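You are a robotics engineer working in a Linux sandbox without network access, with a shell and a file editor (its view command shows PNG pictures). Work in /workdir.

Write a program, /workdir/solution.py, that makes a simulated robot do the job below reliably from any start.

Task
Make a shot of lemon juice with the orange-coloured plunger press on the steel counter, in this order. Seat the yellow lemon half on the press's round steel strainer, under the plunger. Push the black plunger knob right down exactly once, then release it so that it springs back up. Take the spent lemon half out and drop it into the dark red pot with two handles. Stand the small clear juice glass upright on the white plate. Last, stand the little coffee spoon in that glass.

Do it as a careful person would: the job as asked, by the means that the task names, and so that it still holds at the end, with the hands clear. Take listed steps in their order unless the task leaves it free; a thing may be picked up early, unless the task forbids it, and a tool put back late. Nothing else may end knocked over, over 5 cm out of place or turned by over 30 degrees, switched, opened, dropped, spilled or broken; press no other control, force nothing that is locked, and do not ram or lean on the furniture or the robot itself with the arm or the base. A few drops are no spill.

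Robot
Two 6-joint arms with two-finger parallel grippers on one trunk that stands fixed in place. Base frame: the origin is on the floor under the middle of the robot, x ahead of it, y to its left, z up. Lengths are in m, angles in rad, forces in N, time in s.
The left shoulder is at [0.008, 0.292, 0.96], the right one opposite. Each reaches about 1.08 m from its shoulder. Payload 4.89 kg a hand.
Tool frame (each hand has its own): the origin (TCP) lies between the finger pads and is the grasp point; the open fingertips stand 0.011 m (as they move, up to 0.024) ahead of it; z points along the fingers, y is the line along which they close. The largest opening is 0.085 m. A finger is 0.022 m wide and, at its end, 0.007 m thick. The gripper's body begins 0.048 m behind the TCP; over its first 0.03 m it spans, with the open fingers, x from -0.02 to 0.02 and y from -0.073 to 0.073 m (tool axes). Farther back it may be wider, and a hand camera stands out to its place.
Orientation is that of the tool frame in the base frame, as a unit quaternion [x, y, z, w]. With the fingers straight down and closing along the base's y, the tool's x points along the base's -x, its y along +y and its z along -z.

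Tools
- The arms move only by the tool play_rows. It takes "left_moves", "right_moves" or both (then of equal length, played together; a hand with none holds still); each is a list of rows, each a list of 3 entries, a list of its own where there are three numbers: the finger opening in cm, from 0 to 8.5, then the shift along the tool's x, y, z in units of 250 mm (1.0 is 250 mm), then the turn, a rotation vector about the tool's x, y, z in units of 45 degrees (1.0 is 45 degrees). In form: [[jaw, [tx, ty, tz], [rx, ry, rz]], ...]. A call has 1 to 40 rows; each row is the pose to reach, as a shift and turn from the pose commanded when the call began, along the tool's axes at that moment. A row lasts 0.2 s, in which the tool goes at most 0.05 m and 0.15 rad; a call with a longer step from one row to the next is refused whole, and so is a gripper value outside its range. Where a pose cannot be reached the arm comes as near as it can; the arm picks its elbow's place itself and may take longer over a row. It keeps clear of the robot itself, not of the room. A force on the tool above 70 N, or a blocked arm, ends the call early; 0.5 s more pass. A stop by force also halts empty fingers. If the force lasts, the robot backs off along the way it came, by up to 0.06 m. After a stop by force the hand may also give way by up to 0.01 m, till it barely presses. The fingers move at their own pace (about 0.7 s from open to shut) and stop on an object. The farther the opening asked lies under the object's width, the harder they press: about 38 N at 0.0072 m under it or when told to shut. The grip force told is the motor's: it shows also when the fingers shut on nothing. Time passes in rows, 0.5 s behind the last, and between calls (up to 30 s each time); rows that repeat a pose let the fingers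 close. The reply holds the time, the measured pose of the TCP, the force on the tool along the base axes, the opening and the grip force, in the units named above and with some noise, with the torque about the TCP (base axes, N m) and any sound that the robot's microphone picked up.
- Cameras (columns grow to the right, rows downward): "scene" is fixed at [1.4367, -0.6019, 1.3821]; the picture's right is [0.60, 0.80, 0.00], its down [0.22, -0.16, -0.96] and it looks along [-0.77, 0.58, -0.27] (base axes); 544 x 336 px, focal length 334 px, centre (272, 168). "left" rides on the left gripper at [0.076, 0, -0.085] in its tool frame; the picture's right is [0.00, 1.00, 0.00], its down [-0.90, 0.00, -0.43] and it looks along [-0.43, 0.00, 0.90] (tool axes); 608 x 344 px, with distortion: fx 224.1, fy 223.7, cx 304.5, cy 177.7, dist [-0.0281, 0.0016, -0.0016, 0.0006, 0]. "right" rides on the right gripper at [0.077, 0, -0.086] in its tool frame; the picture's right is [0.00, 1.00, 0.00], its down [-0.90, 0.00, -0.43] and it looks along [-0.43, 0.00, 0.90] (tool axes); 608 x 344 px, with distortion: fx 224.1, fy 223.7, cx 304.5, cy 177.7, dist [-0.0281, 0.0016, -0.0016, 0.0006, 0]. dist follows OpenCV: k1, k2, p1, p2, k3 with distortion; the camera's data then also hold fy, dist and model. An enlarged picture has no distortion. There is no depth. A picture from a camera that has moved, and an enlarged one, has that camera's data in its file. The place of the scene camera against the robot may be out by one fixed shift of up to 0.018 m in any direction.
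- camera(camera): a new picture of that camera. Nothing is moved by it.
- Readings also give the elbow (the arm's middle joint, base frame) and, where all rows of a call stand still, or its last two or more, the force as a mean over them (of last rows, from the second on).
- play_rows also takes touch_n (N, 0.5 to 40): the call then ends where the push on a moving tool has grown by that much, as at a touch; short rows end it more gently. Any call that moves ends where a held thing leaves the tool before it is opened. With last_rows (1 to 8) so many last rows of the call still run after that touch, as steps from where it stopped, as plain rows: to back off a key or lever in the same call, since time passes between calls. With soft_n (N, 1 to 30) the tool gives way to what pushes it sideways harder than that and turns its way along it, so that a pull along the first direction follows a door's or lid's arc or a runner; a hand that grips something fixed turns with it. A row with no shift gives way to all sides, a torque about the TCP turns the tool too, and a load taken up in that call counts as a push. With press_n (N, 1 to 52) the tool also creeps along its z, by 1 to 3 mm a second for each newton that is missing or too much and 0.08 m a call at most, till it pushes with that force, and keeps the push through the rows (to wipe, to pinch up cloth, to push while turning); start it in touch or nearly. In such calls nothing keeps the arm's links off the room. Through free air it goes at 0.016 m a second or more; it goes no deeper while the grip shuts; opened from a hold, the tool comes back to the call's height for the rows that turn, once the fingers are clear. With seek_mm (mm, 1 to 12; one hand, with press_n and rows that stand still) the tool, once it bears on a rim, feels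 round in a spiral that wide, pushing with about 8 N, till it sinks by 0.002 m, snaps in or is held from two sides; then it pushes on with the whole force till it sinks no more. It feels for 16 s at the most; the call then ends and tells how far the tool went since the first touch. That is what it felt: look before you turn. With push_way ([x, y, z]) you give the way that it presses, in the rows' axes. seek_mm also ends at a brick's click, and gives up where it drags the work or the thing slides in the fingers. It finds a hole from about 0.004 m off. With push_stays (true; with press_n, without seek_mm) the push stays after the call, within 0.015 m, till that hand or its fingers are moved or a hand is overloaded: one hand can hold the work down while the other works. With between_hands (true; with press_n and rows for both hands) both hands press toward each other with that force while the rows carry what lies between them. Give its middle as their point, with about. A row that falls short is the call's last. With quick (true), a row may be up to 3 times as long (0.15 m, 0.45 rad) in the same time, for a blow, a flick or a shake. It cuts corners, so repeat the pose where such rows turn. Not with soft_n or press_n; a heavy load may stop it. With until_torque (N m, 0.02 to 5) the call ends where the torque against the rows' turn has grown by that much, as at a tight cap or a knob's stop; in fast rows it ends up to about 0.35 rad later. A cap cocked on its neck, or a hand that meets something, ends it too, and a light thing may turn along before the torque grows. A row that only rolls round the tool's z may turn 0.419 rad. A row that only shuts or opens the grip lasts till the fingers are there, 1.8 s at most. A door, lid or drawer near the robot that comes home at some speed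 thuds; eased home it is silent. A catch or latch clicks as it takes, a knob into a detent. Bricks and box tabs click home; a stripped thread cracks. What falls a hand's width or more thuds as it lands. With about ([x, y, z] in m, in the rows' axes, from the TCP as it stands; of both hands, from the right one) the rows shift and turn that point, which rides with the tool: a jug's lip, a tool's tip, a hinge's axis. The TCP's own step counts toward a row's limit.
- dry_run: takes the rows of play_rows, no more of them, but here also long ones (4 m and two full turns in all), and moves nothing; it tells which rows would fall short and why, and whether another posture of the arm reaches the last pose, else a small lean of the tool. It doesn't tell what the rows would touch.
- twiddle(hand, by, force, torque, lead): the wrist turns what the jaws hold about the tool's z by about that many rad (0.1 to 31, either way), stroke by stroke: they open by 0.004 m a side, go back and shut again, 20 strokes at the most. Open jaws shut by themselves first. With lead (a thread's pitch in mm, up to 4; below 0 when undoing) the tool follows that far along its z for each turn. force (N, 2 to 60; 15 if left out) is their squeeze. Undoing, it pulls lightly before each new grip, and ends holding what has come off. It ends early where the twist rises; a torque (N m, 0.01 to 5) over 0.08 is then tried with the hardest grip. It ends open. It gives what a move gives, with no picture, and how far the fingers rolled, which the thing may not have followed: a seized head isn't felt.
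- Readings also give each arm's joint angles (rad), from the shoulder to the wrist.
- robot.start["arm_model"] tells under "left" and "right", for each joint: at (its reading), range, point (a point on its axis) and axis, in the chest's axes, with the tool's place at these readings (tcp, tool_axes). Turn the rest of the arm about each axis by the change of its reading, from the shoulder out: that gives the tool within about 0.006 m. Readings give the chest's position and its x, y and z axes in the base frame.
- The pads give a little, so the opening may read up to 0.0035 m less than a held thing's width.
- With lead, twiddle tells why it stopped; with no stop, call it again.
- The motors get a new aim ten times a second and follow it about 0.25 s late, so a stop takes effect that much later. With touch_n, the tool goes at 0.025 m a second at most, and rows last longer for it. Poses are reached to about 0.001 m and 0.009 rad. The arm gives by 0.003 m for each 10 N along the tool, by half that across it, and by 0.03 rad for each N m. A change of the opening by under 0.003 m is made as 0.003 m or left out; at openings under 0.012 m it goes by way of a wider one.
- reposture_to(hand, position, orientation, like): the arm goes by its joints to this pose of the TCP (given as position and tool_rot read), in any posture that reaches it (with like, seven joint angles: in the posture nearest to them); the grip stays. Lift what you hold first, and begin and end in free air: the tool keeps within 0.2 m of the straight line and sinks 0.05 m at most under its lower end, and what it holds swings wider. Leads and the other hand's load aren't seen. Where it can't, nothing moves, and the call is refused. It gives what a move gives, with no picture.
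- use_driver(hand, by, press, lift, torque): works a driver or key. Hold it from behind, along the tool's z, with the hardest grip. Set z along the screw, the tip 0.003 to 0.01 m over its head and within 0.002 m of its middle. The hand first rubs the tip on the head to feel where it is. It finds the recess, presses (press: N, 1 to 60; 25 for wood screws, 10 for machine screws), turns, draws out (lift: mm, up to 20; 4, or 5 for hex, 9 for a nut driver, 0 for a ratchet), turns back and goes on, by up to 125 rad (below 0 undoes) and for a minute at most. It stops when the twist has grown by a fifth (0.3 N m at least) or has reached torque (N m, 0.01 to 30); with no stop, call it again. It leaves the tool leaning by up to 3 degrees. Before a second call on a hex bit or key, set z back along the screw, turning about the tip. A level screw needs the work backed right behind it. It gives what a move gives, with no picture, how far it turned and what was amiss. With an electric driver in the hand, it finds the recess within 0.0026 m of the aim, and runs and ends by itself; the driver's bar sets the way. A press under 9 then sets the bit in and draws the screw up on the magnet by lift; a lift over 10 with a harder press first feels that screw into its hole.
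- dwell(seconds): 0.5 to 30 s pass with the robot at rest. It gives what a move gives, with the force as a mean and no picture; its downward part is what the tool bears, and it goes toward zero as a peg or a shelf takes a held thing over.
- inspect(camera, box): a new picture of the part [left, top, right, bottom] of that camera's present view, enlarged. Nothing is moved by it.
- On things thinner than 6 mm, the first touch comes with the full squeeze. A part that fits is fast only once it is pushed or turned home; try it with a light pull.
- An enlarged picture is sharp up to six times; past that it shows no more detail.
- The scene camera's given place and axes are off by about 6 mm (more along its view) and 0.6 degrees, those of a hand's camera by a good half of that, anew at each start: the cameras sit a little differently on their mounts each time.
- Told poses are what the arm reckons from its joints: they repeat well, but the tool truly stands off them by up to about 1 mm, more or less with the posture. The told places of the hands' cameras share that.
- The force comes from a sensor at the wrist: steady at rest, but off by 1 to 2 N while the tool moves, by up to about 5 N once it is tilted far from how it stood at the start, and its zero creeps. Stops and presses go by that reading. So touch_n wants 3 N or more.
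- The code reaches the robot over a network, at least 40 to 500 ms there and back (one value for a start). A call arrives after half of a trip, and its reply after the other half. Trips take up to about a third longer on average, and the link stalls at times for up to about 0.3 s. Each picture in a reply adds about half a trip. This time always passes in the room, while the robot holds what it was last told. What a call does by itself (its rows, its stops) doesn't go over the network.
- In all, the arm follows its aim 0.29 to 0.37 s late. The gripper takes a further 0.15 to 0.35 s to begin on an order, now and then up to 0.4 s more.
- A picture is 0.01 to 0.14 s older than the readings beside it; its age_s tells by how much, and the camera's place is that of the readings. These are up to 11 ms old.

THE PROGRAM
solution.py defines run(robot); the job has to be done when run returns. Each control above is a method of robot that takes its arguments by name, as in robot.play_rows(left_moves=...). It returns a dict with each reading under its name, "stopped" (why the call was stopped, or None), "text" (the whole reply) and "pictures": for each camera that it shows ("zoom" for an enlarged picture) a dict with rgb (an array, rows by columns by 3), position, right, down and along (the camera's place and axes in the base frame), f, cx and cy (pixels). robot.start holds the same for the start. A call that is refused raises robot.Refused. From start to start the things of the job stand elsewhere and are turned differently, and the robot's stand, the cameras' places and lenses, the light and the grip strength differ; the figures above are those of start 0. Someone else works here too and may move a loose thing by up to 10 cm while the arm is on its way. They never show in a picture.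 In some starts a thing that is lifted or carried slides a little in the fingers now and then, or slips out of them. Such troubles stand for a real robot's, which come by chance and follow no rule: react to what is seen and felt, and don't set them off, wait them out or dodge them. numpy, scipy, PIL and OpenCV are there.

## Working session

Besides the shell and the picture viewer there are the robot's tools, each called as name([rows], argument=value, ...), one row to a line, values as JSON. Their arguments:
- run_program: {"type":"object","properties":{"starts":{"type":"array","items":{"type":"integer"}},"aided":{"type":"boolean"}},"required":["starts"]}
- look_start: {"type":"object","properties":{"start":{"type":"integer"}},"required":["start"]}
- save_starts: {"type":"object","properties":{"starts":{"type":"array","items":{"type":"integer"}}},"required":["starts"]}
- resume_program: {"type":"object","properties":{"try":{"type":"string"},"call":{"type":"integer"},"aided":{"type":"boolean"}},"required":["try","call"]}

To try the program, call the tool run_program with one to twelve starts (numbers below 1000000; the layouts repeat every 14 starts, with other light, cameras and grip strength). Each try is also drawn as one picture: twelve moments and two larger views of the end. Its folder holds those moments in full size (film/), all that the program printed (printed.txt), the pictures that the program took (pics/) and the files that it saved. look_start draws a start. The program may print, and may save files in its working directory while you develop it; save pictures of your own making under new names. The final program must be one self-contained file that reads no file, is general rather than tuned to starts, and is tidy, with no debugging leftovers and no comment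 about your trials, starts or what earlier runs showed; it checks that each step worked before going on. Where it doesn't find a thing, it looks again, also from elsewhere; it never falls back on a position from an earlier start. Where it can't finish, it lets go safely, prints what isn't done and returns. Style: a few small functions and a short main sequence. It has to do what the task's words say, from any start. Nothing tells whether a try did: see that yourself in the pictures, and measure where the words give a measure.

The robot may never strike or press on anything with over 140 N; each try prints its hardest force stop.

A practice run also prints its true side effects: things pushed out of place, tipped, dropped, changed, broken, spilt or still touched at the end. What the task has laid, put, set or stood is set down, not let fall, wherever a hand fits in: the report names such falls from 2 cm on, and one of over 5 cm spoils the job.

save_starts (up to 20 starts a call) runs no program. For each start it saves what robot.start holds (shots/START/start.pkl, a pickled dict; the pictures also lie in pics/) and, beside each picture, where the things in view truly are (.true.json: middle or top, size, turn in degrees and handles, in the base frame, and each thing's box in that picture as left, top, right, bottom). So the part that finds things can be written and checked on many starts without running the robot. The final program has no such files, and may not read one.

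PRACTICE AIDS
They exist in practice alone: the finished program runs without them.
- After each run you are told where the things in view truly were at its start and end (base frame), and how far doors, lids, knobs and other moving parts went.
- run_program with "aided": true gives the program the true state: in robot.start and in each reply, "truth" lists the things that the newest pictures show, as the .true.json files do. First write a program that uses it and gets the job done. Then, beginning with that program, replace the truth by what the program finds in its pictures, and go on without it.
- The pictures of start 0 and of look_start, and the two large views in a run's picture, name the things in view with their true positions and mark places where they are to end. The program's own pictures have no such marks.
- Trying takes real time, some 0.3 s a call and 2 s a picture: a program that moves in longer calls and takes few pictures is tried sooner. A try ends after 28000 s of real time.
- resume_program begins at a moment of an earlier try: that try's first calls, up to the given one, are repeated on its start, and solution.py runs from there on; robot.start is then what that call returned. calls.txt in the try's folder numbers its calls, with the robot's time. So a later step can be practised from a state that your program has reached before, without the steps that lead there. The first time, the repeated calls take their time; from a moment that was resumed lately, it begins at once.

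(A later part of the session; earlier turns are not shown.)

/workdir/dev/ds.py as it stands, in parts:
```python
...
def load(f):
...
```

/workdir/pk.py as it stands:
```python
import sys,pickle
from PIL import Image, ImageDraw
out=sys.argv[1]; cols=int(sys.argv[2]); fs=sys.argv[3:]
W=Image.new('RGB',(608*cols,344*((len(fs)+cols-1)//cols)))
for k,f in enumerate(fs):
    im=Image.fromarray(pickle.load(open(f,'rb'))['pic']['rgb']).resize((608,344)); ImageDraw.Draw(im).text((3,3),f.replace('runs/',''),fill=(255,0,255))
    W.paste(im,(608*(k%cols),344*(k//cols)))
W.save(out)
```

```bash
cd /workdir && awk '/== seat_the_lemon/{f=1} f{print; n++} n>210{exit}' runs/016_start3/printed.txt | cut -c1-200
```

```text
== seat_the_lemon
  t=77.9 r p=[ 0.4701 -0.4004  1.2995] err=[ 0.1 -0.4 -0.5] F=[-0.2  0.1  0.7] w=0.0853 g=0.2   
PIC 23 plate r rng=0.66 score=2.00 at=[ 0.785 -0.213  0.88 ] err=[-8.4 -4.5  0. ]  
PIC 24 pot l rng=0.61 score=2.50 at=[0.759 0.3   0.88 ] err=[-5.1 -2.3  0. ]  
  t=80.8 r p=[ 0.4701 -0.3993  1.3007] err=[0.1 0.7 0.7] F=[-0.9 -0.4 -1.4] w=0.0853 g=0.1   
PIC 25 lemon r rng=0.64 score=0.05 at=[ 0.702 -0.647  0.88 ] err=  
  t=83.3 r p=[ 0.47   -0.4002  1.2999] err=[ 0.  -0.2 -0.1] F=[-1.   0.3  0.3] w=0.0853 g=0.0   
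PIC 26 lemon r rng=0.68 score=2.85 at=[ 0.805 -0.173  0.889] err=[-2.2 -1.1  0. ]  
  t=85.4 r p=[ 0.4699 -0.3994  1.2997] err=[-0.1  0.6 -0.3] F=[-0.4  0.2  1.6] w=0.0853 g=0.0   
PIC 27 lemon r rng=0.68 score=2.82 at=[ 0.806 -0.173  0.889] err=[-1.2 -1.3  0. ]  
PIC 28 lemon l rng=0.54 score=0.00 at=[0.663 0.37  0.88 ] err=  
plan right False [50 30] gaps 0.01 0.045
  t=92.9 r p=[ 0.7063 -0.3629  1.153 ] err=[ 0.1  0.4 -0.3] F=[-0.3  0.   2.1] w=0.0853 g=0.0   
  t=97.2 r p=[ 0.7735 -0.2089  0.9916] err=[-0.6  0.8  0.5] F=[ 0.1 -0.4  2.2] w=0.0853 g=0.0   
  t=98.1 r p=[ 0.7743 -0.21    0.9904] err=[ 0.2 -0.3 -0.7] F=[-0.1 -0.4  2.3] w=0.0853 g=0.0   
PIC 29 fingers r trust=0.61 [-1.5  4.4 -3.4]
PIC 30 lemon r rng=0.23 score=2.84 at=[ 0.807 -0.17   0.889] err=[0.4 1.5 0. ]  
  t=100.5 r p=[ 0.7915 -0.1887  0.9642] err=[-0.7 -0.   0.1] F=[ 0.1 -0.3  2.4] w=0.0744 g=0.0   
  t=102.3 r p=[ 0.8031 -0.1762  0.9461] err=[ 0.6  0.2 -0. ] F=[ 0.  -0.4  2.3] w=0.0744 g=0.0 {'touch_n': 6}  
  t=105.4 r p=[ 0.8025 -0.1771  0.9113] err=[ 0.  -0.7  0.2] F=[-0.3 -0.2  2.2] w=0.0744 g=0.0 {'touch_n': 3}  
  t=108.1 r p=[ 0.8026 -0.1771  0.911 ] err=[ 0.1  0.  -0.3] F=[-0.1 -0.7  2.5] w=0.0507 g=21.3   
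  t=110.0 r p=[ 0.8025 -0.1766  0.9464] err=[ 0.  -0.2  0.3] F=[ 0.2 -0.4  1.3] w=0.0507 g=20.5   
  t=112.4 r p=[ 0.776  -0.2065  1.0717] err=[-0.8  0.5 -0.3] F=[-0.2 -0.6  1.5] w=0.0507 g=20.9   
  t=114.9 r p=[ 0.7755 -0.0403  1.073 ] err=[-1.5  0.3  1. ] F=[-0.6 -0.6  0.8] w=0.0507 g=20.1   
  t=117.6 r p=[ 0.8165 -0.0189  1.0718] err=[ 1.1 -0.5 -0.2] F=[-0.8 -0.6  0.8] w=0.0507 g=21.2 {'touch_n': 6}  
  t=120.5 r p=[ 0.8188 -0.0166  1.0566] err=[-0.1 -0.2  0.6] F=[ 0.  -0.1  3. ] w=0.0507 g=20.6 {'touch_n': 3}  
  t=122.4 r p=[ 0.8187 -0.0166  1.0561] err=[-0.1  0.  -0.5] F=[-0.4 -0.5  1.9] w=0.0749 g=0.0   
  t=125.0 r p=[ 0.7192 -0.0738  1.0717] err=[-0.1  0.1 -0.3] F=[-0.2 -0.5  1.4] w=0.0744 g=0.1   
PIC 31 lemon r rng=0.22 score=2.12 at=[ 0.829 -0.009  1.034] err=[2.1 2.9 0. ]  
  t=130.7 r p=[ 0.6545 -0.3287  1.224 ] err=[ 0.1 -1.4 -0. ] F=[-0.4  0.5  0.8] w=0.0853 g=0.0   
  t=135.1 r p=[ 0.4696 -0.3985  1.3002] err=[-0.4  1.5  0.2] F=[-0.5  0.3  0.4] w=0.0853 g=0.0   
  t=136.1 r p=[ 0.47   -0.4     1.2992] err=[ 0.   0.  -0.8] F=[-0.8  0.1  0.1] w=0.0853 g=0.1   
== push_the_plunger_once
  t=137.2 r p=[ 0.4696 -0.4003  1.3007] err=[-0.4 -0.3  0.7] F=[-0.3  0.2  0.7] w=0.0853 g=0.0   
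PIC 32 plate r rng=0.66 score=2.00 at=[ 0.787 -0.211  0.88 ] err=[-6.5 -2.3  0. ]  
PIC 33 pot l rng=0.61 score=2.50 at=[0.759 0.301 0.88 ] err=[-5.2 -0.9  0. ]  
  t=139.1 r p=[ 0.4703 -0.3999  1.2999] err=[ 0.3  0.1 -0.1] F=[-0.4  0.1  1.4] w=0.0853 g=0.0   
PIC 34 glass r rng=0.78 score=2.12 at=[ 0.828 -0.013  0.892] err=[-2.2 -2.6  0. ]  
PIC 35 lemon r rng=0.71 score=1.98 at=[ 0.826 -0.012  1.034] err=[-0.6  0.2  0. ]  
plan right False [20 15] gaps 0.032 0.169
  t=145.7 r p=[ 0.7157 -0.2024  1.3188] err=[-0.2  1.4 -1.1] F=[-0.9 -0.6  0.3] w=0.0 g=34.9   
  t=148.0 r p=[ 0.7139 -0.0541  1.3375] err=[-0.5 -1.5  0.7] F=[-0.2 -1.6  1.6] w=0.0 g=36.1   
  t=149.0 r p=[ 0.7145 -0.0526  1.3365] err=[ 0.1  0.  -0.3] F=[-0.1 -1.7  1.2] w=0.0 g=35.5   
  t=150.3 r p=[ 0.8081 -0.0176  1.3382] err=[-0.2  0.8  1.4] F=[-0.9 -1.7  1.5] w=0.0 g=35.6   
  t=152.0 l p=[0.4693 0.4001 1.3005] err=[-0.7  0.1  0.5] F=[-0.5 -0.6  0.4] w=0.0853 g=0.2   
PIC 36 lemon l rng=0.72 score=1.74 at=[ 0.827 -0.014  1.034] err=[-0.5 -2.   0. ]  
PIC 37 glass l rng=0.79 score=2.86 at=[ 0.829 -0.013  0.892] err=[-0.6 -3.5  0. ]  
  t=156.9 r p=[ 0.8082 -0.0174  1.3065] err=[0.1 0.2 8.3] F=[ 0.8 -1.1  3.7] w=0.0 g=34.3 {'touch_n': 3} stopped in row 13 (right hand): the force on the tool changed by as much as was asked; the 
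  t=159.2 r p=[ 0.8074 -0.0179  1.2524] err=[-0.8 -0.5  3.9] F=[ 3.6  0.1 11.8] w=0.0 g=34.0   
  t=161.0 r p=[ 0.8075 -0.0179  1.2472] err=[-1.2 -0.5  2.8] F=[-1.6 -2.7 14.7] w=0.0 g=34.2   
  t=162.7 r p=[ 0.8073 -0.0178  1.2454] err=[0.  0.4 6.2] F=[ 2.6 -1.4 25. ] w=0.0 g=33.6   
  t=164.5 r p=[ 0.807  -0.0181  1.243 ] err=[-1.3 -0.4  5.6] F=[ 4.1  0.5 35.2] w=0.0 g=34.1   
  t=166.3 r p=[ 0.8066 -0.0181  1.2395] err=[-1.9 -0.7  4.5] F=[ 4.9 -0.1 44.5] w=0.0 g=34.1   
  t=168.0 r p=[ 0.8065 -0.0182  1.2363] err=[-1.8 -0.6  4.8] F=[ 3.6 -0.7 52.2] w=0.0 g=33.7   
  t=169.3 r p=[ 0.8064 -0.0182  1.2342] err=[-1.4 -0.3  3.4] F=[ 1.7 -0.9 57.8] w=0.0 g=33.9   
  t=170.4 r p=[ 0.8061 -0.0182  1.2335] err=[-1.1 -0.2  2.6] F=[ 1.  -3.  60.3] w=0.0 g=33.9   
  t=171.5 r p=[ 0.8062 -0.0182  1.2325] err=[-0.5  0.4  1.3] F=[-0.3 -1.5 63.2] w=0.0 g=34.6   
  t=176.6 r p=[ 0.8216 -0.0136  1.3016] err=[ 15.4   4.6 -35.2] F=[-1.4 -1.5  4.1] w=0.0 g=33.7   
  t=178.5 r p=[ 0.716  -0.0521  1.3356] err=[ 1.6  0.5 -1.2] F=[ 0.1 -1.   1.5] w=0.0 g=35.3   
  t=183.8 r p=[ 0.5705 -0.3722  1.3193] err=[ 0.4 -0.6  0.9] F=[-0.3  0.5  0.3] w=0.0853 g=0.2   
  t=186.1 r p=[ 0.4702 -0.4007  1.3004] err=[ 0.2 -0.7  0.4] F=[ 0.4 -0.1  0.6] w=0.0853 g=0.1   
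  t=187.0 r p=[ 0.4698 -0.4004  1.3008] err=[-0.2 -0.4  0.8] F=[-0.4  0.4  0.1] w=0.0853 g=0.1   
== see_the_juice_and_the_plunger_up
  t=188.2 r p=[ 0.4697 -0.3995  1.2996] err=[-0.3  0.5 -0.4] F=[-0.6  0.5  1.1] w=0.0853 g=0.1   
PIC 38 plate r rng=0.66 score=2.00 at=[ 0.786 -0.213  0.88 ] err=[-6.6 -3.7  0. ]  
  t=190.2 l p=[0.4702 0.4008 1.3002] err=[0.2 0.8 0.2] F=[-0.3 -1.1 -0.5] w=0.0853 g=0.2   
PIC 39 pot l rng=0.61 score=2.50 at=[0.759 0.299 0.88 ] err=[-5.3 -2.9  0. ]  
  t=191.9 r p=[ 0.47   -0.4003  1.3001] err=[ 0.  -0.3  0.1] F=[-0.6  0.3  1.5] w=0.0853 g=0.1   
PIC 40 glass r rng=0.78 score=2.34 at=[ 0.833 -0.008  0.892] err=[3.1 2.2 0. ]  
PIC 41 juice r True
PIC 42 lemon r rng=0.70 score=1.31 at=[ 0.822 -0.015  1.034] err=[-4.9 -2.8  1. ]  
== drop_the_lemon_into_the_pot
  t=195.1 r p=[ 0.4701 -0.3997  1.3   ] err=[0.1 0.3 0. ] F=[-0.5  0.7  1. ] w=0.0853 g=0.0   
PIC 43 plate r rng=0.66 score=2.00 at=[ 0.786 -0.21   0.88 ] err=[-6.6 -1.5  0. ]  
PIC 44 pot l rng=0.61 score=2.50 at=[0.759 0.299 0.88 ] err=[-5.3 -3.   0. ]  
  t=197.0 r p=[ 0.4698 -0.4005  1.3   ] err=[-0.2 -0.5  0. ] F=[0.  0.5 1.4] w=0.0853 g=0.1   
PIC 45 lemon r rng=0.70 score=1.25 at=[ 0.823 -0.014  1.034] err=[-4.2 -2.1  1. ]  
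plan left False [-10  10] gaps 0.013 0.067
  t=203.2 l p=[0.6991 0.2467 1.188 ] err=[-0.1 -0.3 -0.3] F=[-0.9 -1.6  0.3] w=0.0853 g=0.2   
  t=206.9 l p=[0.6988 0.0074 1.0719] err=[-1.  -0.2 -0.1] F=[ 0.  -1.6 -0.5] w=0.0853 g=0.1   
  t=207.9 l p=[0.7003 0.0076 1.0718] err=[ 0.5  0.  -0.2] F=[-0.3 -1.9 -0.3] w=0.0853 g=0.0   
PIC 46 fingers l trust=0.48 [-1.8 -3.8 -0.6]
PIC 47 lemon l rng=0.22 score=2.23 at=[ 0.823 -0.011  1.034] err=[-3.6  0.9  1. ]  
  t=210.7 l p=[ 7.6500e-01 -8.0000e-04  1.0724e+00] err=[-0.9  0.2  0.4] F=[-0.7 -2.3 -1. ] w=0.0744 g=0.2   
  t=213.4 l p=[ 0.8108 -0.0094  1.0714] err=[ 1.1 -0.7 -0.6] F=[-1.1 -2.2 -1.1] w=0.0744 g=0.1 {'touch_n': 6}  
  t=215.4 l p=[ 0.8134 -0.0088  1.0562] err=[-0.2  0.6  0.2] F=[-0.9 -2.8 -0.4] w=0.0744 g=0.1 {'touch_n': 3}  
  t=218.2 l p=[ 0.8126 -0.009   1.0573] err=[-0.8 -0.2  1.1] F=[-1.2 -2.3  1.5] w=0.0473 g=24.2   
  t=219.0 l p=[ 0.8118 -0.0083  1.0637] err=[ 2.1  0.4 -8.3] F=[-0.3 -2.7 -1.3] w=0.0499 g=1.2  stopped in row 2 (left hand): the held thing left the tool; the commanded pose is now the  
drop the lemon into the pot: stopped in row 2 (left hand): the held thing left the tool
  t=221.2 l p=[ 0.8118 -0.0082  1.0639] err=[0.  0.1 0.2] F=[-0.3 -2.3 -1.1] w=0.0853 g=0.0   
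  t=226.3 l p=[0.7278 0.0074 1.1253] err=[ 0.2  0.4 -0.4] F=[-0.1 -2.5 -0.9] w=0.0853 g=0.1 {'touch_n': 10}  
  t=231.6 l p=[0.6324 0.3398 1.2586] err=[-0.9 -0.8  0.6] F=[-0.3 -2.  -0.4] w=0.0853 g=0.0   
  t=235.1 l p=[0.471  0.4002 1.3004] err=[1.  0.2 0.4] F=[-0.1 -0.8 -0.1] w=0.0853 g=0.1   
  t=236.0 l p=[0.4693 0.4    1.2992] err=[-0.7  0.  -0.8] F=[-0.1 -1.1 -0.4] w=0.0853 g=0.1   
  t=237.4 r p=[ 0.4699 -0.4     1.2999] err=[-0.1  0.  -0.1] F=[-0.5  0.1  0.9] w=0.0853 g=0.1   
PIC 48 plate r rng=0.66 score=2.00 at=[ 0.787 -0.213  0.88 ] err=[-6.  -4.1  0. ]  
PIC 49 pot l rng=0.61 score=2.50 at=[0.759 0.299 0.88 ] err=[-4.7 -3.1  0. ]  
  t=239.3 r p=[ 0.4705 -0.3997  1.3001] err=[0.5 0.3 0.1] F=[-0.2  0.4  1.5] w=0.0853 g=0.0   
PIC 50 lemon r rng=0.70 score=1.25 at=[ 0.822 -0.015  1.034] err=[-5.9 -2.8  1. ]  
plan left False [-10  10] gaps 0.013 0.068
  t=245.4 l p=[0.6996 0.2481 1.1867] err=[ 1.   0.7 -0.4] F=[-1.  -1.2 -0.4] w=0.0853 g=0.1   
  t=249.1 l p=[0.6993 0.0073 1.0717] err=[ 0.2  0.4 -0.3] F=[-0.6 -1.5 -0.9] w=0.0853 g=0.2   
  t=250.0 l p=[0.6988 0.0065 1.0717] err=[-0.3 -0.4 -0.3] F=[-0.6 -1.5 -1. ] w=0.0853 g=0.1   
PIC 51 fingers l trust=0.49 [-1.8 -3.8 -0.6]
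PIC 52 lemon l rng=0.22 score=2.04 at=[ 0.823 -0.011  1.034] err=[-4.6  0.9  1. ]  
  t=252.8 l p=[ 7.6580e-01 -1.0000e-03  1.0721e+00] err=[-0.1 -0.   0.1] F=[-1.  -2.5 -1.1] w=0.0744 g=0.2   
  t=255.4 l p=[ 0.8101 -0.0095  1.0723] err=[ 0.4 -0.8  0.3] F=[-1.3 -2.1 -0.7] w=0.0744 g=0.1 {'touch_n': 6}  
  t=257.3 l p=[ 0.8129 -0.0091  1.0563] err=[-0.7  0.3  0.3] F=[-1.  -2.5  0.1] w=0.0744 g=0.0 {'touch_n': 3}  
  t=259.9 l p=[ 0.8129 -0.0092  1.0552] err=[ 0.  -0.1 -1.1] F=[-1.  -2.3  0. ] w=0.0551 g=1.1  stopped in row 4 (left hand): the held thing left the tool; the commanded pose is now the  
  t=262.0 l p=[ 0.8124 -0.0092  1.0563] err=[-0.5  0.   1.1] F=[-0.3 -2.6  2.8] w=0.0463 g=22.4   
  t=263.3 l p=[ 0.8098 -0.0086  1.0709] err=[ 0.1  0.1 -1.1] F=[-0.5 -1.9 -1.5] w=0.0421 g=0.1  stopped in row 3 (left hand): the held thing left the tool; the commanded pose is now the  
drop the lemon into the pot: stopped in row 3 (left hand): the held thing left the tool
  t=265.4 l p=[ 0.8098 -0.0087  1.0709] err=[ 0.  -0.1  0. ] F=[-0.5 -2.1 -1.6] w=0.0853 g=0.1   
  t=270.5 l p=[0.7253 0.0061 1.1327] err=[0.  0.3 0.4] F=[ 0.1 -2.4 -1.4] w=0.0853 g=0.0 {'touch_n': 10}  
  t=275.7 l p=[0.6325 0.3392 1.2601] err=[ 0.9 -0.8 -0.1] F=[ 0.  -1.3 -0.9] w=0.0853 g=0.1   
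  t=279.2 l p=[0.4701 0.4007 1.3009] err=[0.1 0.7 0.9] F=[ 0.3 -0.9 -0.8] w=0.0853 g=0.0   
  t=280.2 l p=[0.4696 0.3999 1.3   ] err=[-0.4 -0.1  0. ] F=[-0.2 -1.4 -0.2] w=0.0853 g=0.1   
  t=281.5 r p=[ 0.4696 -0.4001  1.3003] err=[-0.4 -0.1  0.3] F=[-0.4  0.4  0.5] w=0.0853 g=0.1   
PIC 53 plate r rng=0.66 score=2.00 at=[ 0.786 -0.212  0.88 ] err=[-6.6 -3.5  0. ]  
PIC 54 pot l rng=0.61 score=2.50 at=[0.759 0.299 0.88 ] err=[-4.7 -3.1  0. ]  
  t=283.4 r p=[ 0.4697 -0.4     1.3003] err=[-0.3  0.   0.3] F=[-0.2  1.   1.4] w=0.0853 g=0.1   
PIC 55 lemon r rng=0.71 score=1.22 at=[ 0.826 -0.014  1.034] err=[-3.9 -1.6  1. ]  
plan left False [-10  10] gaps 0.011 0.066
  t=290.1 l p=[0.7018 0.2478 1.1872] err=[ 0.7 -0.1 -0.5] F=[-0.7 -1.3 -0.1] w=0.0853 g=0.0   
  t=293.8 l p=[0.7027 0.0082 1.0731] err=[-0.4  0.1  1.1] F=[-0.8 -2.1 -0.3] w=0.0853 g=0.0   
  t=294.7 l p=[0.7032 0.0085 1.0719] err=[ 0.1  0.4 -0.1] F=[-0.5 -1.4 -0.4] w=0.0853 g=0.1   
PIC 56 fingers l trust=0.49 [-1.8 -3.8 -0.6]
PIC 57 lemon l rng=0.22 score=2.18 at=[ 0.827 -0.012  1.034] err=[-2.9  0.2  1. ]  
  t=297.5 l p=[ 0.7704 -0.0021  1.0721] err=[ 0.7 -0.4  0.1] F=[-1.1 -2.2 -0.7] w=0.0744 g=0.0   
  t=300.0 l p=[ 0.8136 -0.0095  1.0721] err=[ 0.2 -0.1  0.1] F=[-1.2 -2.  -0.6] w=0.0744 g=0.0 {'touch_n': 6}  
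  t=301.9 l p=[ 0.8173 -0.0097  1.0562] err=[-0.   0.4  0.2] F=[-0.5 -2.2  0. ] w=0.0744 g=0.0 {'touch_n': 3}  
  t=304.6 l p=[ 0.8171 -0.0097  1.0553] err=[-0.2  0.  -0.9] F=[-0.7 -2.3 -1.1] w=0.0559 g=0.1   
  t=306.6 l p=[ 0.8165 -0.0096  1.0571] err=[-0.6  0.1  1.8] F=[-0.1 -2.1  1.8] w=0.046 g=16.6   
  t=307.8 l p=[ 0.8137 -0.0099  1.0698] err=[ 0.3 -0.5 -2.2] F=[-0.5 -2.4 -1.3] w=0.0411 g=0.0  stopped in row 3 (left hand): the held thing left the tool; the commanded pose is now the  
drop the lemon into the pot: stopped in row 3 (left hand): the held thing left the tool
  t=310.1 l p=[ 0.8137 -0.0098  1.0699] err=[0.  0.1 0.1] F=[-0.5 -2.2 -0.6] w=0.0853 g=0.1   
  t=315.4 l p=[0.7283 0.0042 1.1313] err=[-0.7 -0.6  0.2] F=[-0.2 -2.3 -1.3] w=0.0853 g=0.1 {'touch_n': 10}  
  t=320.7 l p=[0.634  0.3406 1.2608] err=[ 0.5 -0.2  0.6] F=[-1.  -2.1 -1.3] w=0.0853 g=0.1   
  t=324.2 l p=[0.4703 0.3996 1.2999] err=[ 0.3 -0.4 -0.1] F=[ 0. -1. -1.] w=0.0853 g=0.1   
  t=325.1 l p=[0.4694 0.4004 1.2999] err=[-0.6  0.4 -0.1] F=[-0.1 -1.7 -0.8] w=0.0853 g=0.0   
  t=326.4 r p=[ 0.4704 -0.3998  1.2997] err=[ 0.4  0.2 -0.3] F=[-0.2  0.2  1.3] w=0.0853 g=0.1   
PIC 58 plate r rng=0.66 score=2.00 at=[ 0.787 -0.212  0.88 ] err=[-5.9 -3.4  0. ]  
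PIC 59 pot l rng=0.61 score=2.50 at=[0.759 0.298 0.88 ] err=[-4.8 -3.9  0. ]  
  t=328.4 r p=[ 0.4702 -0.4001  1.2997] err=[ 0.2 -0.1 -0.3] F=[0.2 0.5 1.1] w=0.0853 g=0.0   
PIC 60 lemon r rng=0.71 score=1.18 at=[ 0.828 -0.015  1.034] err=[-4.2 -1.8  1. ]  
plan left False [-10  10] gaps 0.011 0.065
  t=335.1 l p=[0.7021 0.247  1.19  ] err=[-0.2 -0.6  1.1] F=[-1.3 -1.7 -0.3] w=0.0853 g=0.2   
  t=338.9 l p=[0.704  0.0071 1.0719] err=[-0.8  0.2 -0.1] F=[-0.3 -2.  -0.7] w=0.0853 g=0.0   
  t=339.8 l p=[0.7046 0.0061 1.0716] err=[-0.2 -0.8 -0.4] F=[-0.5 -1.8 -0.8] w=0.0853 g=0.0   
PIC 61 fingers l trust=0.49 [-1.8 -3.8 -0.6]
PIC 62 lemon l rng=0.22 score=1.95 at=[ 0.829 -0.012  1.034] err=[-2.9  0.6  1. ]  
  t=342.4 l p=[ 0.7725 -0.0015  1.0724] err=[0.8 0.7 0.4] F=[-1.4 -2.4 -1.2] w=0.0744 g=0.0   
  t=344.9 l p=[ 0.815  -0.0102  1.0717] err=[-0.4 -0.2 -0.3] F=[-1.2 -2.3 -0.8] w=0.0744 g=0.1 {'touch_n': 6}  
  t=347.0 l p=[ 0.8196 -0.0111  1.0558] err=[ 0.3 -0.5 -0.2] F=[-0.8 -2.4  0.1] w=0.0744 g=0.1 {'touch_n': 3}  
  t=350.1 l p=[ 0.8189 -0.0108  1.0561] err=[-0.7  0.3  0.3] F=[-1.8 -1.8  1.7] w=0.0484 g=8.3  stopped in row 4 (left hand): the held thing left the tool; the commanded pose is now the  
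  t=352.2 l p=[ 0.8185 -0.0107  1.0571] err=[-0.4  0.1  1. ] F=[-0.2 -2.5  1.8] w=0.0455 g=14.6   
  t=353.4 l p=[ 0.8157 -0.0101  1.0711] err=[ 0.3 -0.1 -0.9] F=[-1.  -2.5 -1.1] w=0.0411 g=0.2  stopped in row 3 (left hand): the held thing left the tool; the commanded pose is now the  
drop the lemon into the pot: stopped in row 3 (left hand): the held thing left the tool
  t=355.9 l p=[ 0.8157 -0.01    1.071 ] err=[ 0.   0.1 -0.1] F=[-0.6 -2.6 -1. ] w=0.0853 g=0.0   
  t=361.1 l p=[0.7313 0.0043 1.1323] err=[-0.2 -0.6 -0.5] F=[ 0.  -2.5 -1.3] w=0.0853 g=0.1 {'touch_n': 10}  
  t=366.3 l p=[0.6333 0.3406 1.2616] err=[-0.4 -0.1  0.3] F=[-0.1 -1.7 -0.7] w=0.0853 g=0.0   
  t=369.9 l p=[0.4695 0.3995 1.3009] err=[-0.5 -0.5  0.9] F=[-0.4 -1.6 -0.7] w=0.0853 g=0.0   
  t=370.8 l p=[0.4703 0.4    1.2997] err=[ 0.3  0.  -0.3] F=[-0.7 -1.1 -0.5] w=0.0853 g=0.0   
  t=372.1 r p=[ 0.4701 -0.4004  1.2997] err=[ 0.1 -0.4 -0.3] F=[0.  0.4 0.7] w=0.0853 g=0.0   
PIC 63 plate r rng=0.66 score=2.00 at=[ 0.787 -0.213  0.88 ] err=[-6.  -4.1  0. ]  
PIC 64 pot l rng=0.61 score=2.50 at=[0.759 0.299 0.88 ] err=[-4.9 -3.3  0. ]  
  t=374.1 r p=[ 0.4698 -0.3997  1.3001] err=[-0.2  0.3  0.1] F=[-0.1  0.2  1.4] w=0.0853 g=0.2   
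PIC 65 lemon r rng=0.70 score=1.05 at=[ 0.826 -0.021  1.034] err=[-7.2 -6.8  1. ]  
plan left False [ 0 10] gaps 0.012 0.08
  t=380.8 l p=[0.6967 0.2663 1.202 ] err=[0.3 0.4 0.4] F=[-1.4 -1.4 -0.6] w=0.0853 g=0.1   
  t=385.1 l p=[ 0.6991 -0.02    1.0706] err=[-1.8  0.8 -1.4] F=[-0.9 -2.6 -1.6] w=0.0853 g=0.0   
  t=386.1 l p=[ 0.7016 -0.0206  1.0714] err=[ 0.7  0.2 -0.6] F=[-1.  -2.4 -1.1] w=0.0853 g=0.0   
PIC 66 fingers l trust=0.53 [-1.8 -4.  -1. ]
PIC 67 lemon l rng=0.22 score=1.72 at=[ 0.827 -0.012  1.034] err=[-5.9  2.2  1. ]  
  t=389.0 l p=[ 0.7684 -0.0125  1.0729] err=[-0.4 -0.7  0.9] F=[-0.8 -2.9 -0.6] w=0.0741 g=0.0   
  t=391.6 l p=[ 0.8128 -0.012   1.0714] err=[-0.4 -0.2 -0.6] F=[-1.  -2.9 -0.7] w=0.0741 g=0.1 {'touch_n': 6}  
  t=393.5 l p=[ 0.8181 -0.0117  1.0556] err=[ 0.9  0.1 -0.4] F=[-1.1 -2.4 -0.4] w=0.0741 g=0.0 {'touch_n': 3}  
  t=395.4 l p=[ 0.8181 -0.0116  1.0564] err=[0.  0.1 0.8] F=[-0.7 -2.4  2.2] w=0.0476 g=3.4   
  t=397.4 l p=[ 0.8178 -0.0117  1.0566] err=[-0.3 -0.1  0.2] F=[-0.8 -2.3  2.5] w=0.0455 g=16.2   
  t=398.6 l p=[ 0.813  -0.0115  1.0714] err=[-0.2  0.3 -0.6] F=[-1.2 -1.8 -1.4] w=0.0515 g=0.1  stopped in row 3 (left hand): the held thing left the tool; the commanded pose is now the  
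drop the lemon into the pot: stopped in row 3 (left hand): the held thing left the tool
Not done: drop the lemon into the pot
Not done: stand the glass on the plate
Not done: stand the spoon in the glass
  t=400.8 l p=[ 0.8129 -0.0115  1.0713] err=[-0.1  0.  -0.1] F=[-1.6 -2.2 -1.2] w=0.0853 g=0.0   
  t=405.9 l p=[ 0.7269 -0.011   1.132 ] err=[ 0.   0.4 -0.3] F=[-0.6 -2.7 -1.3] w=0.0853 g=0.1 {'touch_n': 10}  
  t=411.1 l p=[0.6549 0.3259 1.2541] err=[ 0.5 -0.2  0.3] F=[-0.8 -2.1 -1. ] w=0.0853 g=0.0   
  t=415.3 l p=[0.4695 0.3997 1.3003] err=[-0.5 -0.3  0.3] F=[-0.1 -1.4 -0.6] w=0.0853 g=0.1   
  t=416.2 l p=[0.4696 0.3995 1.3004] err=[-0.4 -0.5  0.4] F=[-0.2 -1.5 -0.6] w=0.0853 g=0.1   
```

```bash
cd /workdir && python - <<'E'
import sys; sys.path.insert(0,'dev')
from ds import *
for f in ['runs/016_start3/031_lemon.pkl','runs/016_start3/047_lemon.pkl','runs/016_start3/052_lemon.pkl','runs/016_start3/057_lemon.pkl','runs/016_start3/062_lemon.pkl','runs/016_start3/067_lemon.pkl','runs/016_start2/053_lemon.pkl']:
    d=load(f); print(f, d['truth']['lemon half'], d['truth']['citrus press strainer']['top'])
E
python pk.py /tmp/m.png 2 runs/016_start3/031_lemon.pkl runs/016_start3/047_lemon.pkl runs/016_start3/067_lemon.pkl runs/016_start2/053_lemon.pkl; awk '/== drop_the_lemon/{f=1} f{print; n++} n>32{exit}' runs/016_start2/printed.txt | cut -c1-200
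```

```text
runs/016_start3/031_lemon.pkl {'name': 'lemon half', 'centre': [0.827, -0.012, 1.047], 'size': [0.058, 0.058, 0.027], 'yaw': 49.0, 'tilt': 0, 'foot_top_z': [1.034, 1.061]} [0.83, -0.01, 1.034]
runs/016_start3/047_lemon.pkl {'name': 'lemon half', 'centre': [0.827, -0.012, 1.046], 'size': [0.058, 0.058, 0.027], 'yaw': 49.0, 'tilt': 0, 'foot_top_z': [1.033, 1.06]} [0.83, -0.01, 1.034]
runs/016_start3/052_lemon.pkl {'name': 'lemon half', 'centre': [0.828, -0.012, 1.046], 'size': [0.058, 0.058, 0.027], 'yaw': 49.0, 'tilt': 0, 'foot_top_z': [1.033, 1.06]} [0.83, -0.01, 1.034]
runs/016_start3/057_lemon.pkl {'name': 'lemon half', 'centre': [0.83, -0.012, 1.046], 'size': [0.058, 0.058, 0.027], 'yaw': 47.0, 'tilt': 0, 'foot_top_z': [1.033, 1.06]} [0.83, -0.01, 1.034]
runs/016_start3/062_lemon.pkl {'name': 'lemon half', 'centre': [0.832, -0.013, 1.046], 'size': [0.058, 0.058, 0.027], 'yaw': 45.0, 'tilt': 0, 'foot_top_z': [1.033, 1.06]} [0.83, -0.01, 1.034]
runs/016_start3/067_lemon.pkl {'name': 'lemon half', 'centre': [0.833, -0.014, 1.046], 'size': [0.058, 0.058, 0.027], 'yaw': 45.0, 'tilt': 0, 'foot_top_z': [1.033, 1.06]} [0.83, -0.01, 1.034]
runs/016_start2/053_lemon.pkl {'name': 'lemon half', 'centre': [0.881, -0.057, 1.047], 'size': [0.058, 0.058, 0.027], 'yaw': -119.0, 'tilt': 0, 'foot_top_z': [1.033, 1.06]} [0.88, -0.06, 1.034]
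== drop_the_lemon_into_the_pot
  t=278.4 r p=[ 0.4707 -0.3992  1.3004] err=[0.7 0.8 0.4] F=[-1.1  1.   1. ] w=0.0847 g=0.1   
PIC 49 plate r rng=0.65 score=2.00 at=[ 0.795 -0.267  0.88 ] err=[-3.1  3.3  0. ]  
PIC 50 pot l rng=0.77 score=2.49 at=[0.973 0.325 0.88 ] err=[-2.5  2.2  0. ]  
  t=280.1 r p=[ 0.4699 -0.4003  1.2992] err=[-0.1 -0.3 -0.8] F=[-2.4  1.6  1. ] w=0.0847 g=0.1   
PIC 51 lemon r rng=0.71 score=1.62 at=[ 0.876 -0.062  1.034] err=[-5.4 -5.   1. ]  
plan left False [-10  10] gaps 0.013 0.069
  t=286.5 l p=[0.7241 0.2456 1.2192] err=[-0.1  0.2 -1.3] F=[-2.2 -0.1 -0.2] w=0.0853 g=0.2   
  t=290.6 l p=[ 0.751  -0.041   1.0726] err=[-1.6 -0.7  0.6] F=[-2.3 -0.2  0.4] w=0.0853 g=0.0   
  t=291.4 l p=[ 0.7528 -0.0401  1.0729] err=[0.2 0.2 0.9] F=[-2.5 -0.6  0.2] w=0.0853 g=0.0   
PIC 52 fingers l trust=0.60 [-0.4  0.6 -1.4]
PIC 53 lemon l rng=0.22 score=2.39 at=[ 0.877 -0.056  1.034] err=[-4.1  1.3  1. ]  
  t=293.9 l p=[ 0.8193 -0.0453  1.0715] err=[-0.1  0.3 -0.5] F=[-3.  -1.2 -0.1] w=0.0745 g=0.0   
  t=296.4 l p=[ 0.863  -0.0535  1.0724] err=[-0.2 -0.2  0.4] F=[-2.7 -0.8  0.3] w=0.0745 g=0.1 {'touch_n': 6}  
  t=298.3 l p=[ 0.867  -0.0543  1.056 ] err=[-0.1 -0.3  0. ] F=[-2.5 -0.6  0.1] w=0.0745 g=0.0 {'touch_n': 3}  
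  t=300.2 l p=[ 0.867  -0.0543  1.0569] err=[0.  0.  0.9] F=[-2.4 -0.8  0.3] w=0.0505 g=12.7   
  t=302.6 l p=[ 0.867  -0.0544  1.0566] err=[ 0.  -0.1 -0.3] F=[-2.2 -0.9  0.3] w=0.0484 g=23.4   
  t=303.9 l p=[ 0.8635 -0.0528  1.0717] err=[ 0.3  0.5 -0.3] F=[-1.9 -0.9 -1.1] w=0.0484 g=22.8   
  t=306.0 l p=[ 0.7537 -0.0347  1.0719] err=[-0.1 -0.7 -0.1] F=[-1.9 -1.1 -0.6] w=0.0484 g=22.9   
  t=310.3 l p=[0.9929 0.3284 1.0682] err=[-0.3 -0.3  1.2] F=[-0.8 -0.5 -0.2] w=0.0484 g=23.3   
PIC 54 pot l rng=0.30 score=1.55 at=[0.982 0.323 0.88 ] err=[5.6 0.3 0. ]  
  t=311.4 l p=[1.0014 0.3267 1.0665] err=[ 0.1 -0.1 -0.5] F=[-0.7  0.  -0.4] w=0.0484 g=23.6   
  t=316.5 l p=[1.0107 0.3281 0.9558] err=[ 0.7 -0.2 -1.1] F=[-0.7 -0.6  0. ] w=0.0484 g=22.7 {'touch_n': 6}  
  t=317.8 l p=[1.0108 0.3291 0.9434] err=[-0.4  0.6  1.4] F=[-0.9  0.1  0.2] w=0.0484 g=23.5 {'touch_n': 6}  
  t=319.8 l p=[1.0108 0.329  0.9432] err=[ 0.  -0.1 -0.2] F=[-0.7  0.3  0.9] w=0.0739 g=0.0   
  t=321.5 l p=[1.0015 0.326  1.0659] err=[ 0.2 -0.8 -1.1] F=[-0.2  0.4 -0.3] w=0.0739 g=0.0   
PIC 55 lemon l rng=0.30 score=2.41 at=[1.006 0.329 0.88 ] err=[-2.5  1.2 -4. ]  
  t=327.0 l p=[0.8408 0.3221 1.1502] err=[-0.1  0.4  0.4] F=[0.  0.2 0.2] w=0.0853 g=0.1   
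  t=332.1 l p=[0.6159 0.3175 1.1306] err=[-0.1  1.2  0.7] F=[-0.1 -0.1  0.3] w=0.0853 g=0.0   
  t=337.2 l p=[0.4947 0.3973 1.2673] err=[1.3 0.1 0.7] F=[-1.1 -0.5 -0.1] w=0.0853 g=0.0   
  t=338.7 l p=[0.4704 0.3999 1.2998] err=[ 0.4 -0.1 -0.2] F=[-1.6 -0.6 -0.4] w=0.0853 g=0.0   
  t=339.6 l p=[0.47   0.3997 1.3001] err=[ 0.  -0.3  0.1] F=[-1.7 -0.1  0. ] w=0.0853 g=0.1   
== stand_the_glass_on_the_plate
```

View /tmp/m.png

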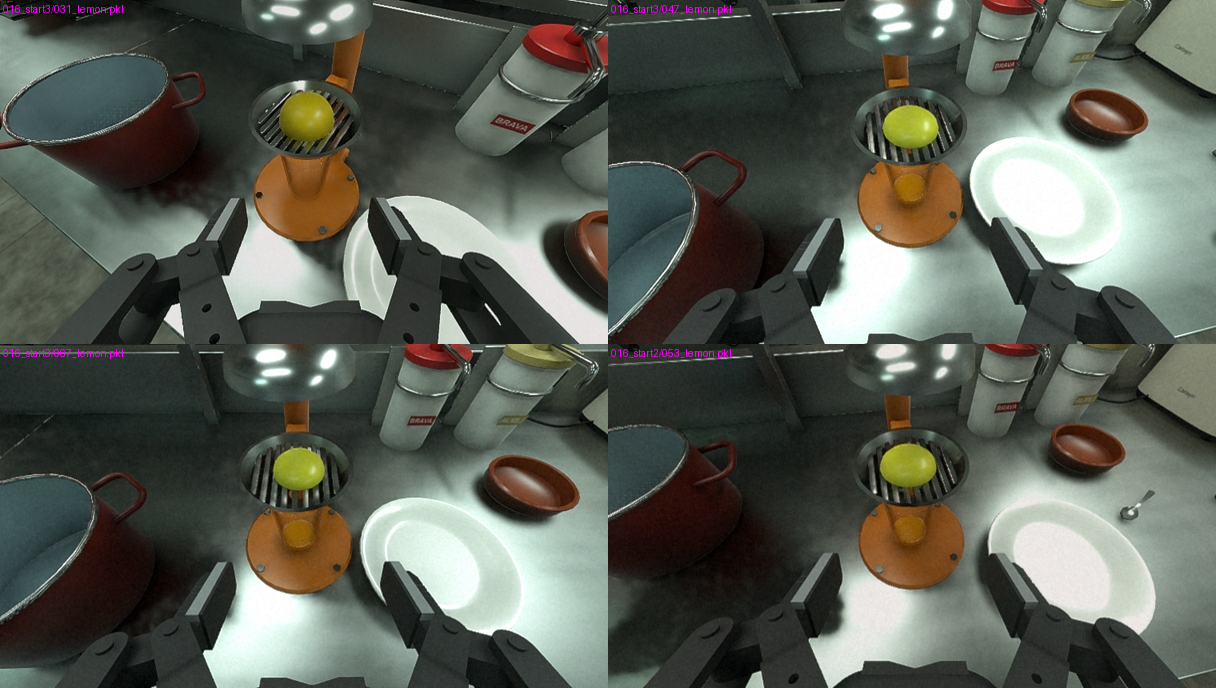

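```bash
cd /workdir && grep -n "" runs/016_start3/calls.txt | sed -n 125,160p | cut -c1-170; ls runs/016_start3/pics | head -5; ls runs/016_start3/pics | wc -l; grep -n "left the tool" runs/0*/printed.txt | cut -c1-200
```

```text
125:125 208.0 s inspect
126:126 208.7 s inspect
127:127 210.7 s play_rows
128:128 213.4 s play_rows
129:129 215.4 s play_rows
130:130 218.2 s play_rows
131:131 219.0 s play_rows
132:132 221.2 s play_rows
133:133 226.3 s play_rows
134:134 231.6 s play_rows
135:135 235.1 s play_rows
136:136 236.0 s play_rows
137:137 237.4 s play_rows
138:138 237.5 s inspect
139:139 237.8 s inspect
140:140 239.3 s play_rows
141:141 239.4 s inspect
142:142 245.4 s play_rows
143:143 249.1 s play_rows
144:144 250.0 s play_rows
145:145 250.2 s inspect
146:146 250.9 s inspect
147:147 252.8 s play_rows
148:148 255.4 s play_rows
149:149 257.3 s play_rows
150:150 259.9 s play_rows
151:151 262.0 s play_rows
152:152 263.3 s play_rows
153:153 265.4 s play_rows
154:154 270.5 s play_rows
155:155 275.7 s play_rows
156:156 279.2 s play_rows
157:157 280.2 s play_rows
158:158 281.5 s play_rows
159:159 281.7 s inspect
160:160 282.0 s inspect
000_left.json
000_left.png
000_right.json
000_right.png
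000_scene.json
140
runs/009_start8/printed.txt:100:  t=161.9 left p=[0.969  0.0967 1.0519] err=[0.3 0.  0.3] F=[ 2.4 -0.5 -1.2] w=0.0548  stopped in row 4 (left hand): the held thing left the tool; the commanded pose is
runs/009_start8/printed.txt:117:<run_path>.Trouble: stopped in row 4 (left hand): the held thing left the tool; the commanded pose is now the measured one
runs/012_start0/printed.txt:47:  t=74.3 right p=[ 0.7464 -0.192   0.9126] err=[0. 0. 0.] F=[2.3 1.2 1.1] w=0.0533 g=0.0  stopped in row 4 (right hand): the held thing left the tool; the commanded pose
runs/012_start0/printed.txt:155:  t=251.7 right p=[ 0.7113 -0.4194  1.0647] err=[-124.5  -82.2  -18. ] F=[ 0.4 -0.6  0.2] w=0.0 g=30.0  stopped in row 9 (right hand): the held thing left the tool; the
runs/012_start0/printed.txt:175:<run_path>.Trouble: stopped in row 9 (right hand): the held thing left the tool; the commanded pose is now the measured one
runs/012_start8/printed.txt:49:  t=78.5 right p=[ 0.8613 -0.0562  0.9115] err=[0. 0. 0.] F=[0.4 1.3 0.9] w=0.0614 g=1.6  stopped in row 4 (right hand): the held thing left the tool; the commanded pose
runs/015_start0/printed.txt:58:  t=108.2 right p=[ 0.7027 -0.2303  1.003 ] err=[  0.1  -0.4 -69. ] F=[ 2.7  1.  -0.2] w=0.0476 g=0.0  stopped in row 5 (right hand): the held thing left the tool; the c
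runs/015_start0/printed.txt:59:seat the lemon: stopped in row 5 (right hand): the held thing left the tool
runs/015_start0/printed.txt:80:  t=153.7 right p=[ 0.8015 -0.0239  1.0721] err=[-33.8 -26.4   0.1] F=[1.7 1.3 0.6] w=0.0445 g=0.0  stopped in row 11 (right hand): the held thing left the tool; the com
runs/015_start0/printed.txt:81:seat the lemon: stopped in row 11 (right hand): the held thing left the tool
runs/016_start3/printed.txt:142:  t=219.0 l p=[ 0.8118 -0.0083  1.0637] err=[ 2.1  0.4 -8.3] F=[-0.3 -2.7 -1.3] w=0.0499 g=1.2  stopped in row 2 (left hand): the held thing left the tool; the commande
runs/016_start3/printed.txt:143:drop the lemon into the pot: stopped in row 2 (left hand): the held thing left the tool
runs/016_start3/printed.txt:163:  t=259.9 l p=[ 0.8129 -0.0092  1.0552] err=[ 0.  -0.1 -1.1] F=[-1.  -2.3  0. ] w=0.0551 g=1.1  stopped in row 4 (left hand): the held thing left the tool; the commande
runs/016_start3/printed.txt:165:  t=263.3 l p=[ 0.8098 -0.0086  1.0709] err=[ 0.1  0.1 -1.1] F=[-0.5 -1.9 -1.5] w=0.0421 g=0.1  stopped in row 3 (left hand): the held thing left the tool; the commande
runs/016_start3/printed.txt:166:drop the lemon into the pot: stopped in row 3 (left hand): the held thing left the tool
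runs/016_start3/printed.txt:188:  t=307.8 l p=[ 0.8137 -0.0099  1.0698] err=[ 0.3 -0.5 -2.2] F=[-0.5 -2.4 -1.3] w=0.0411 g=0.0  stopped in row 3 (left hand): the held thing left the tool; the commande
runs/016_start3/printed.txt:189:drop the lemon into the pot: stopped in row 3 (left hand): the held thing left the tool
runs/016_start3/printed.txt:209:  t=350.1 l p=[ 0.8189 -0.0108  1.0561] err=[-0.7  0.3  0.3] F=[-1.8 -1.8  1.7] w=0.0484 g=8.3  stopped in row 4 (left hand): the held thing left the tool; the commande
runs/016_start3/printed.txt:211:  t=353.4 l p=[ 0.8157 -0.0101  1.0711] err=[ 0.3 -0.1 -0.9] F=[-1.  -2.5 -1.1] w=0.0411 g=0.2  stopped in row 3 (left hand): the held thing left the tool; the commande
runs/016_start3/printed.txt:212:drop the lemon into the pot: stopped in row 3 (left hand): the held thing left the tool
runs/016_start3/printed.txt:234:  t=398.6 l p=[ 0.813  -0.0115  1.0714] err=[-0.2  0.3 -0.6] F=[-1.2 -1.8 -1.4] w=0.0515 g=0.1  stopped in row 3 (left hand): the held thing left the tool; the commande
runs/016_start3/printed.txt:235:drop the lemon into the pot: stopped in row 3 (left hand): the held thing left the tool
```

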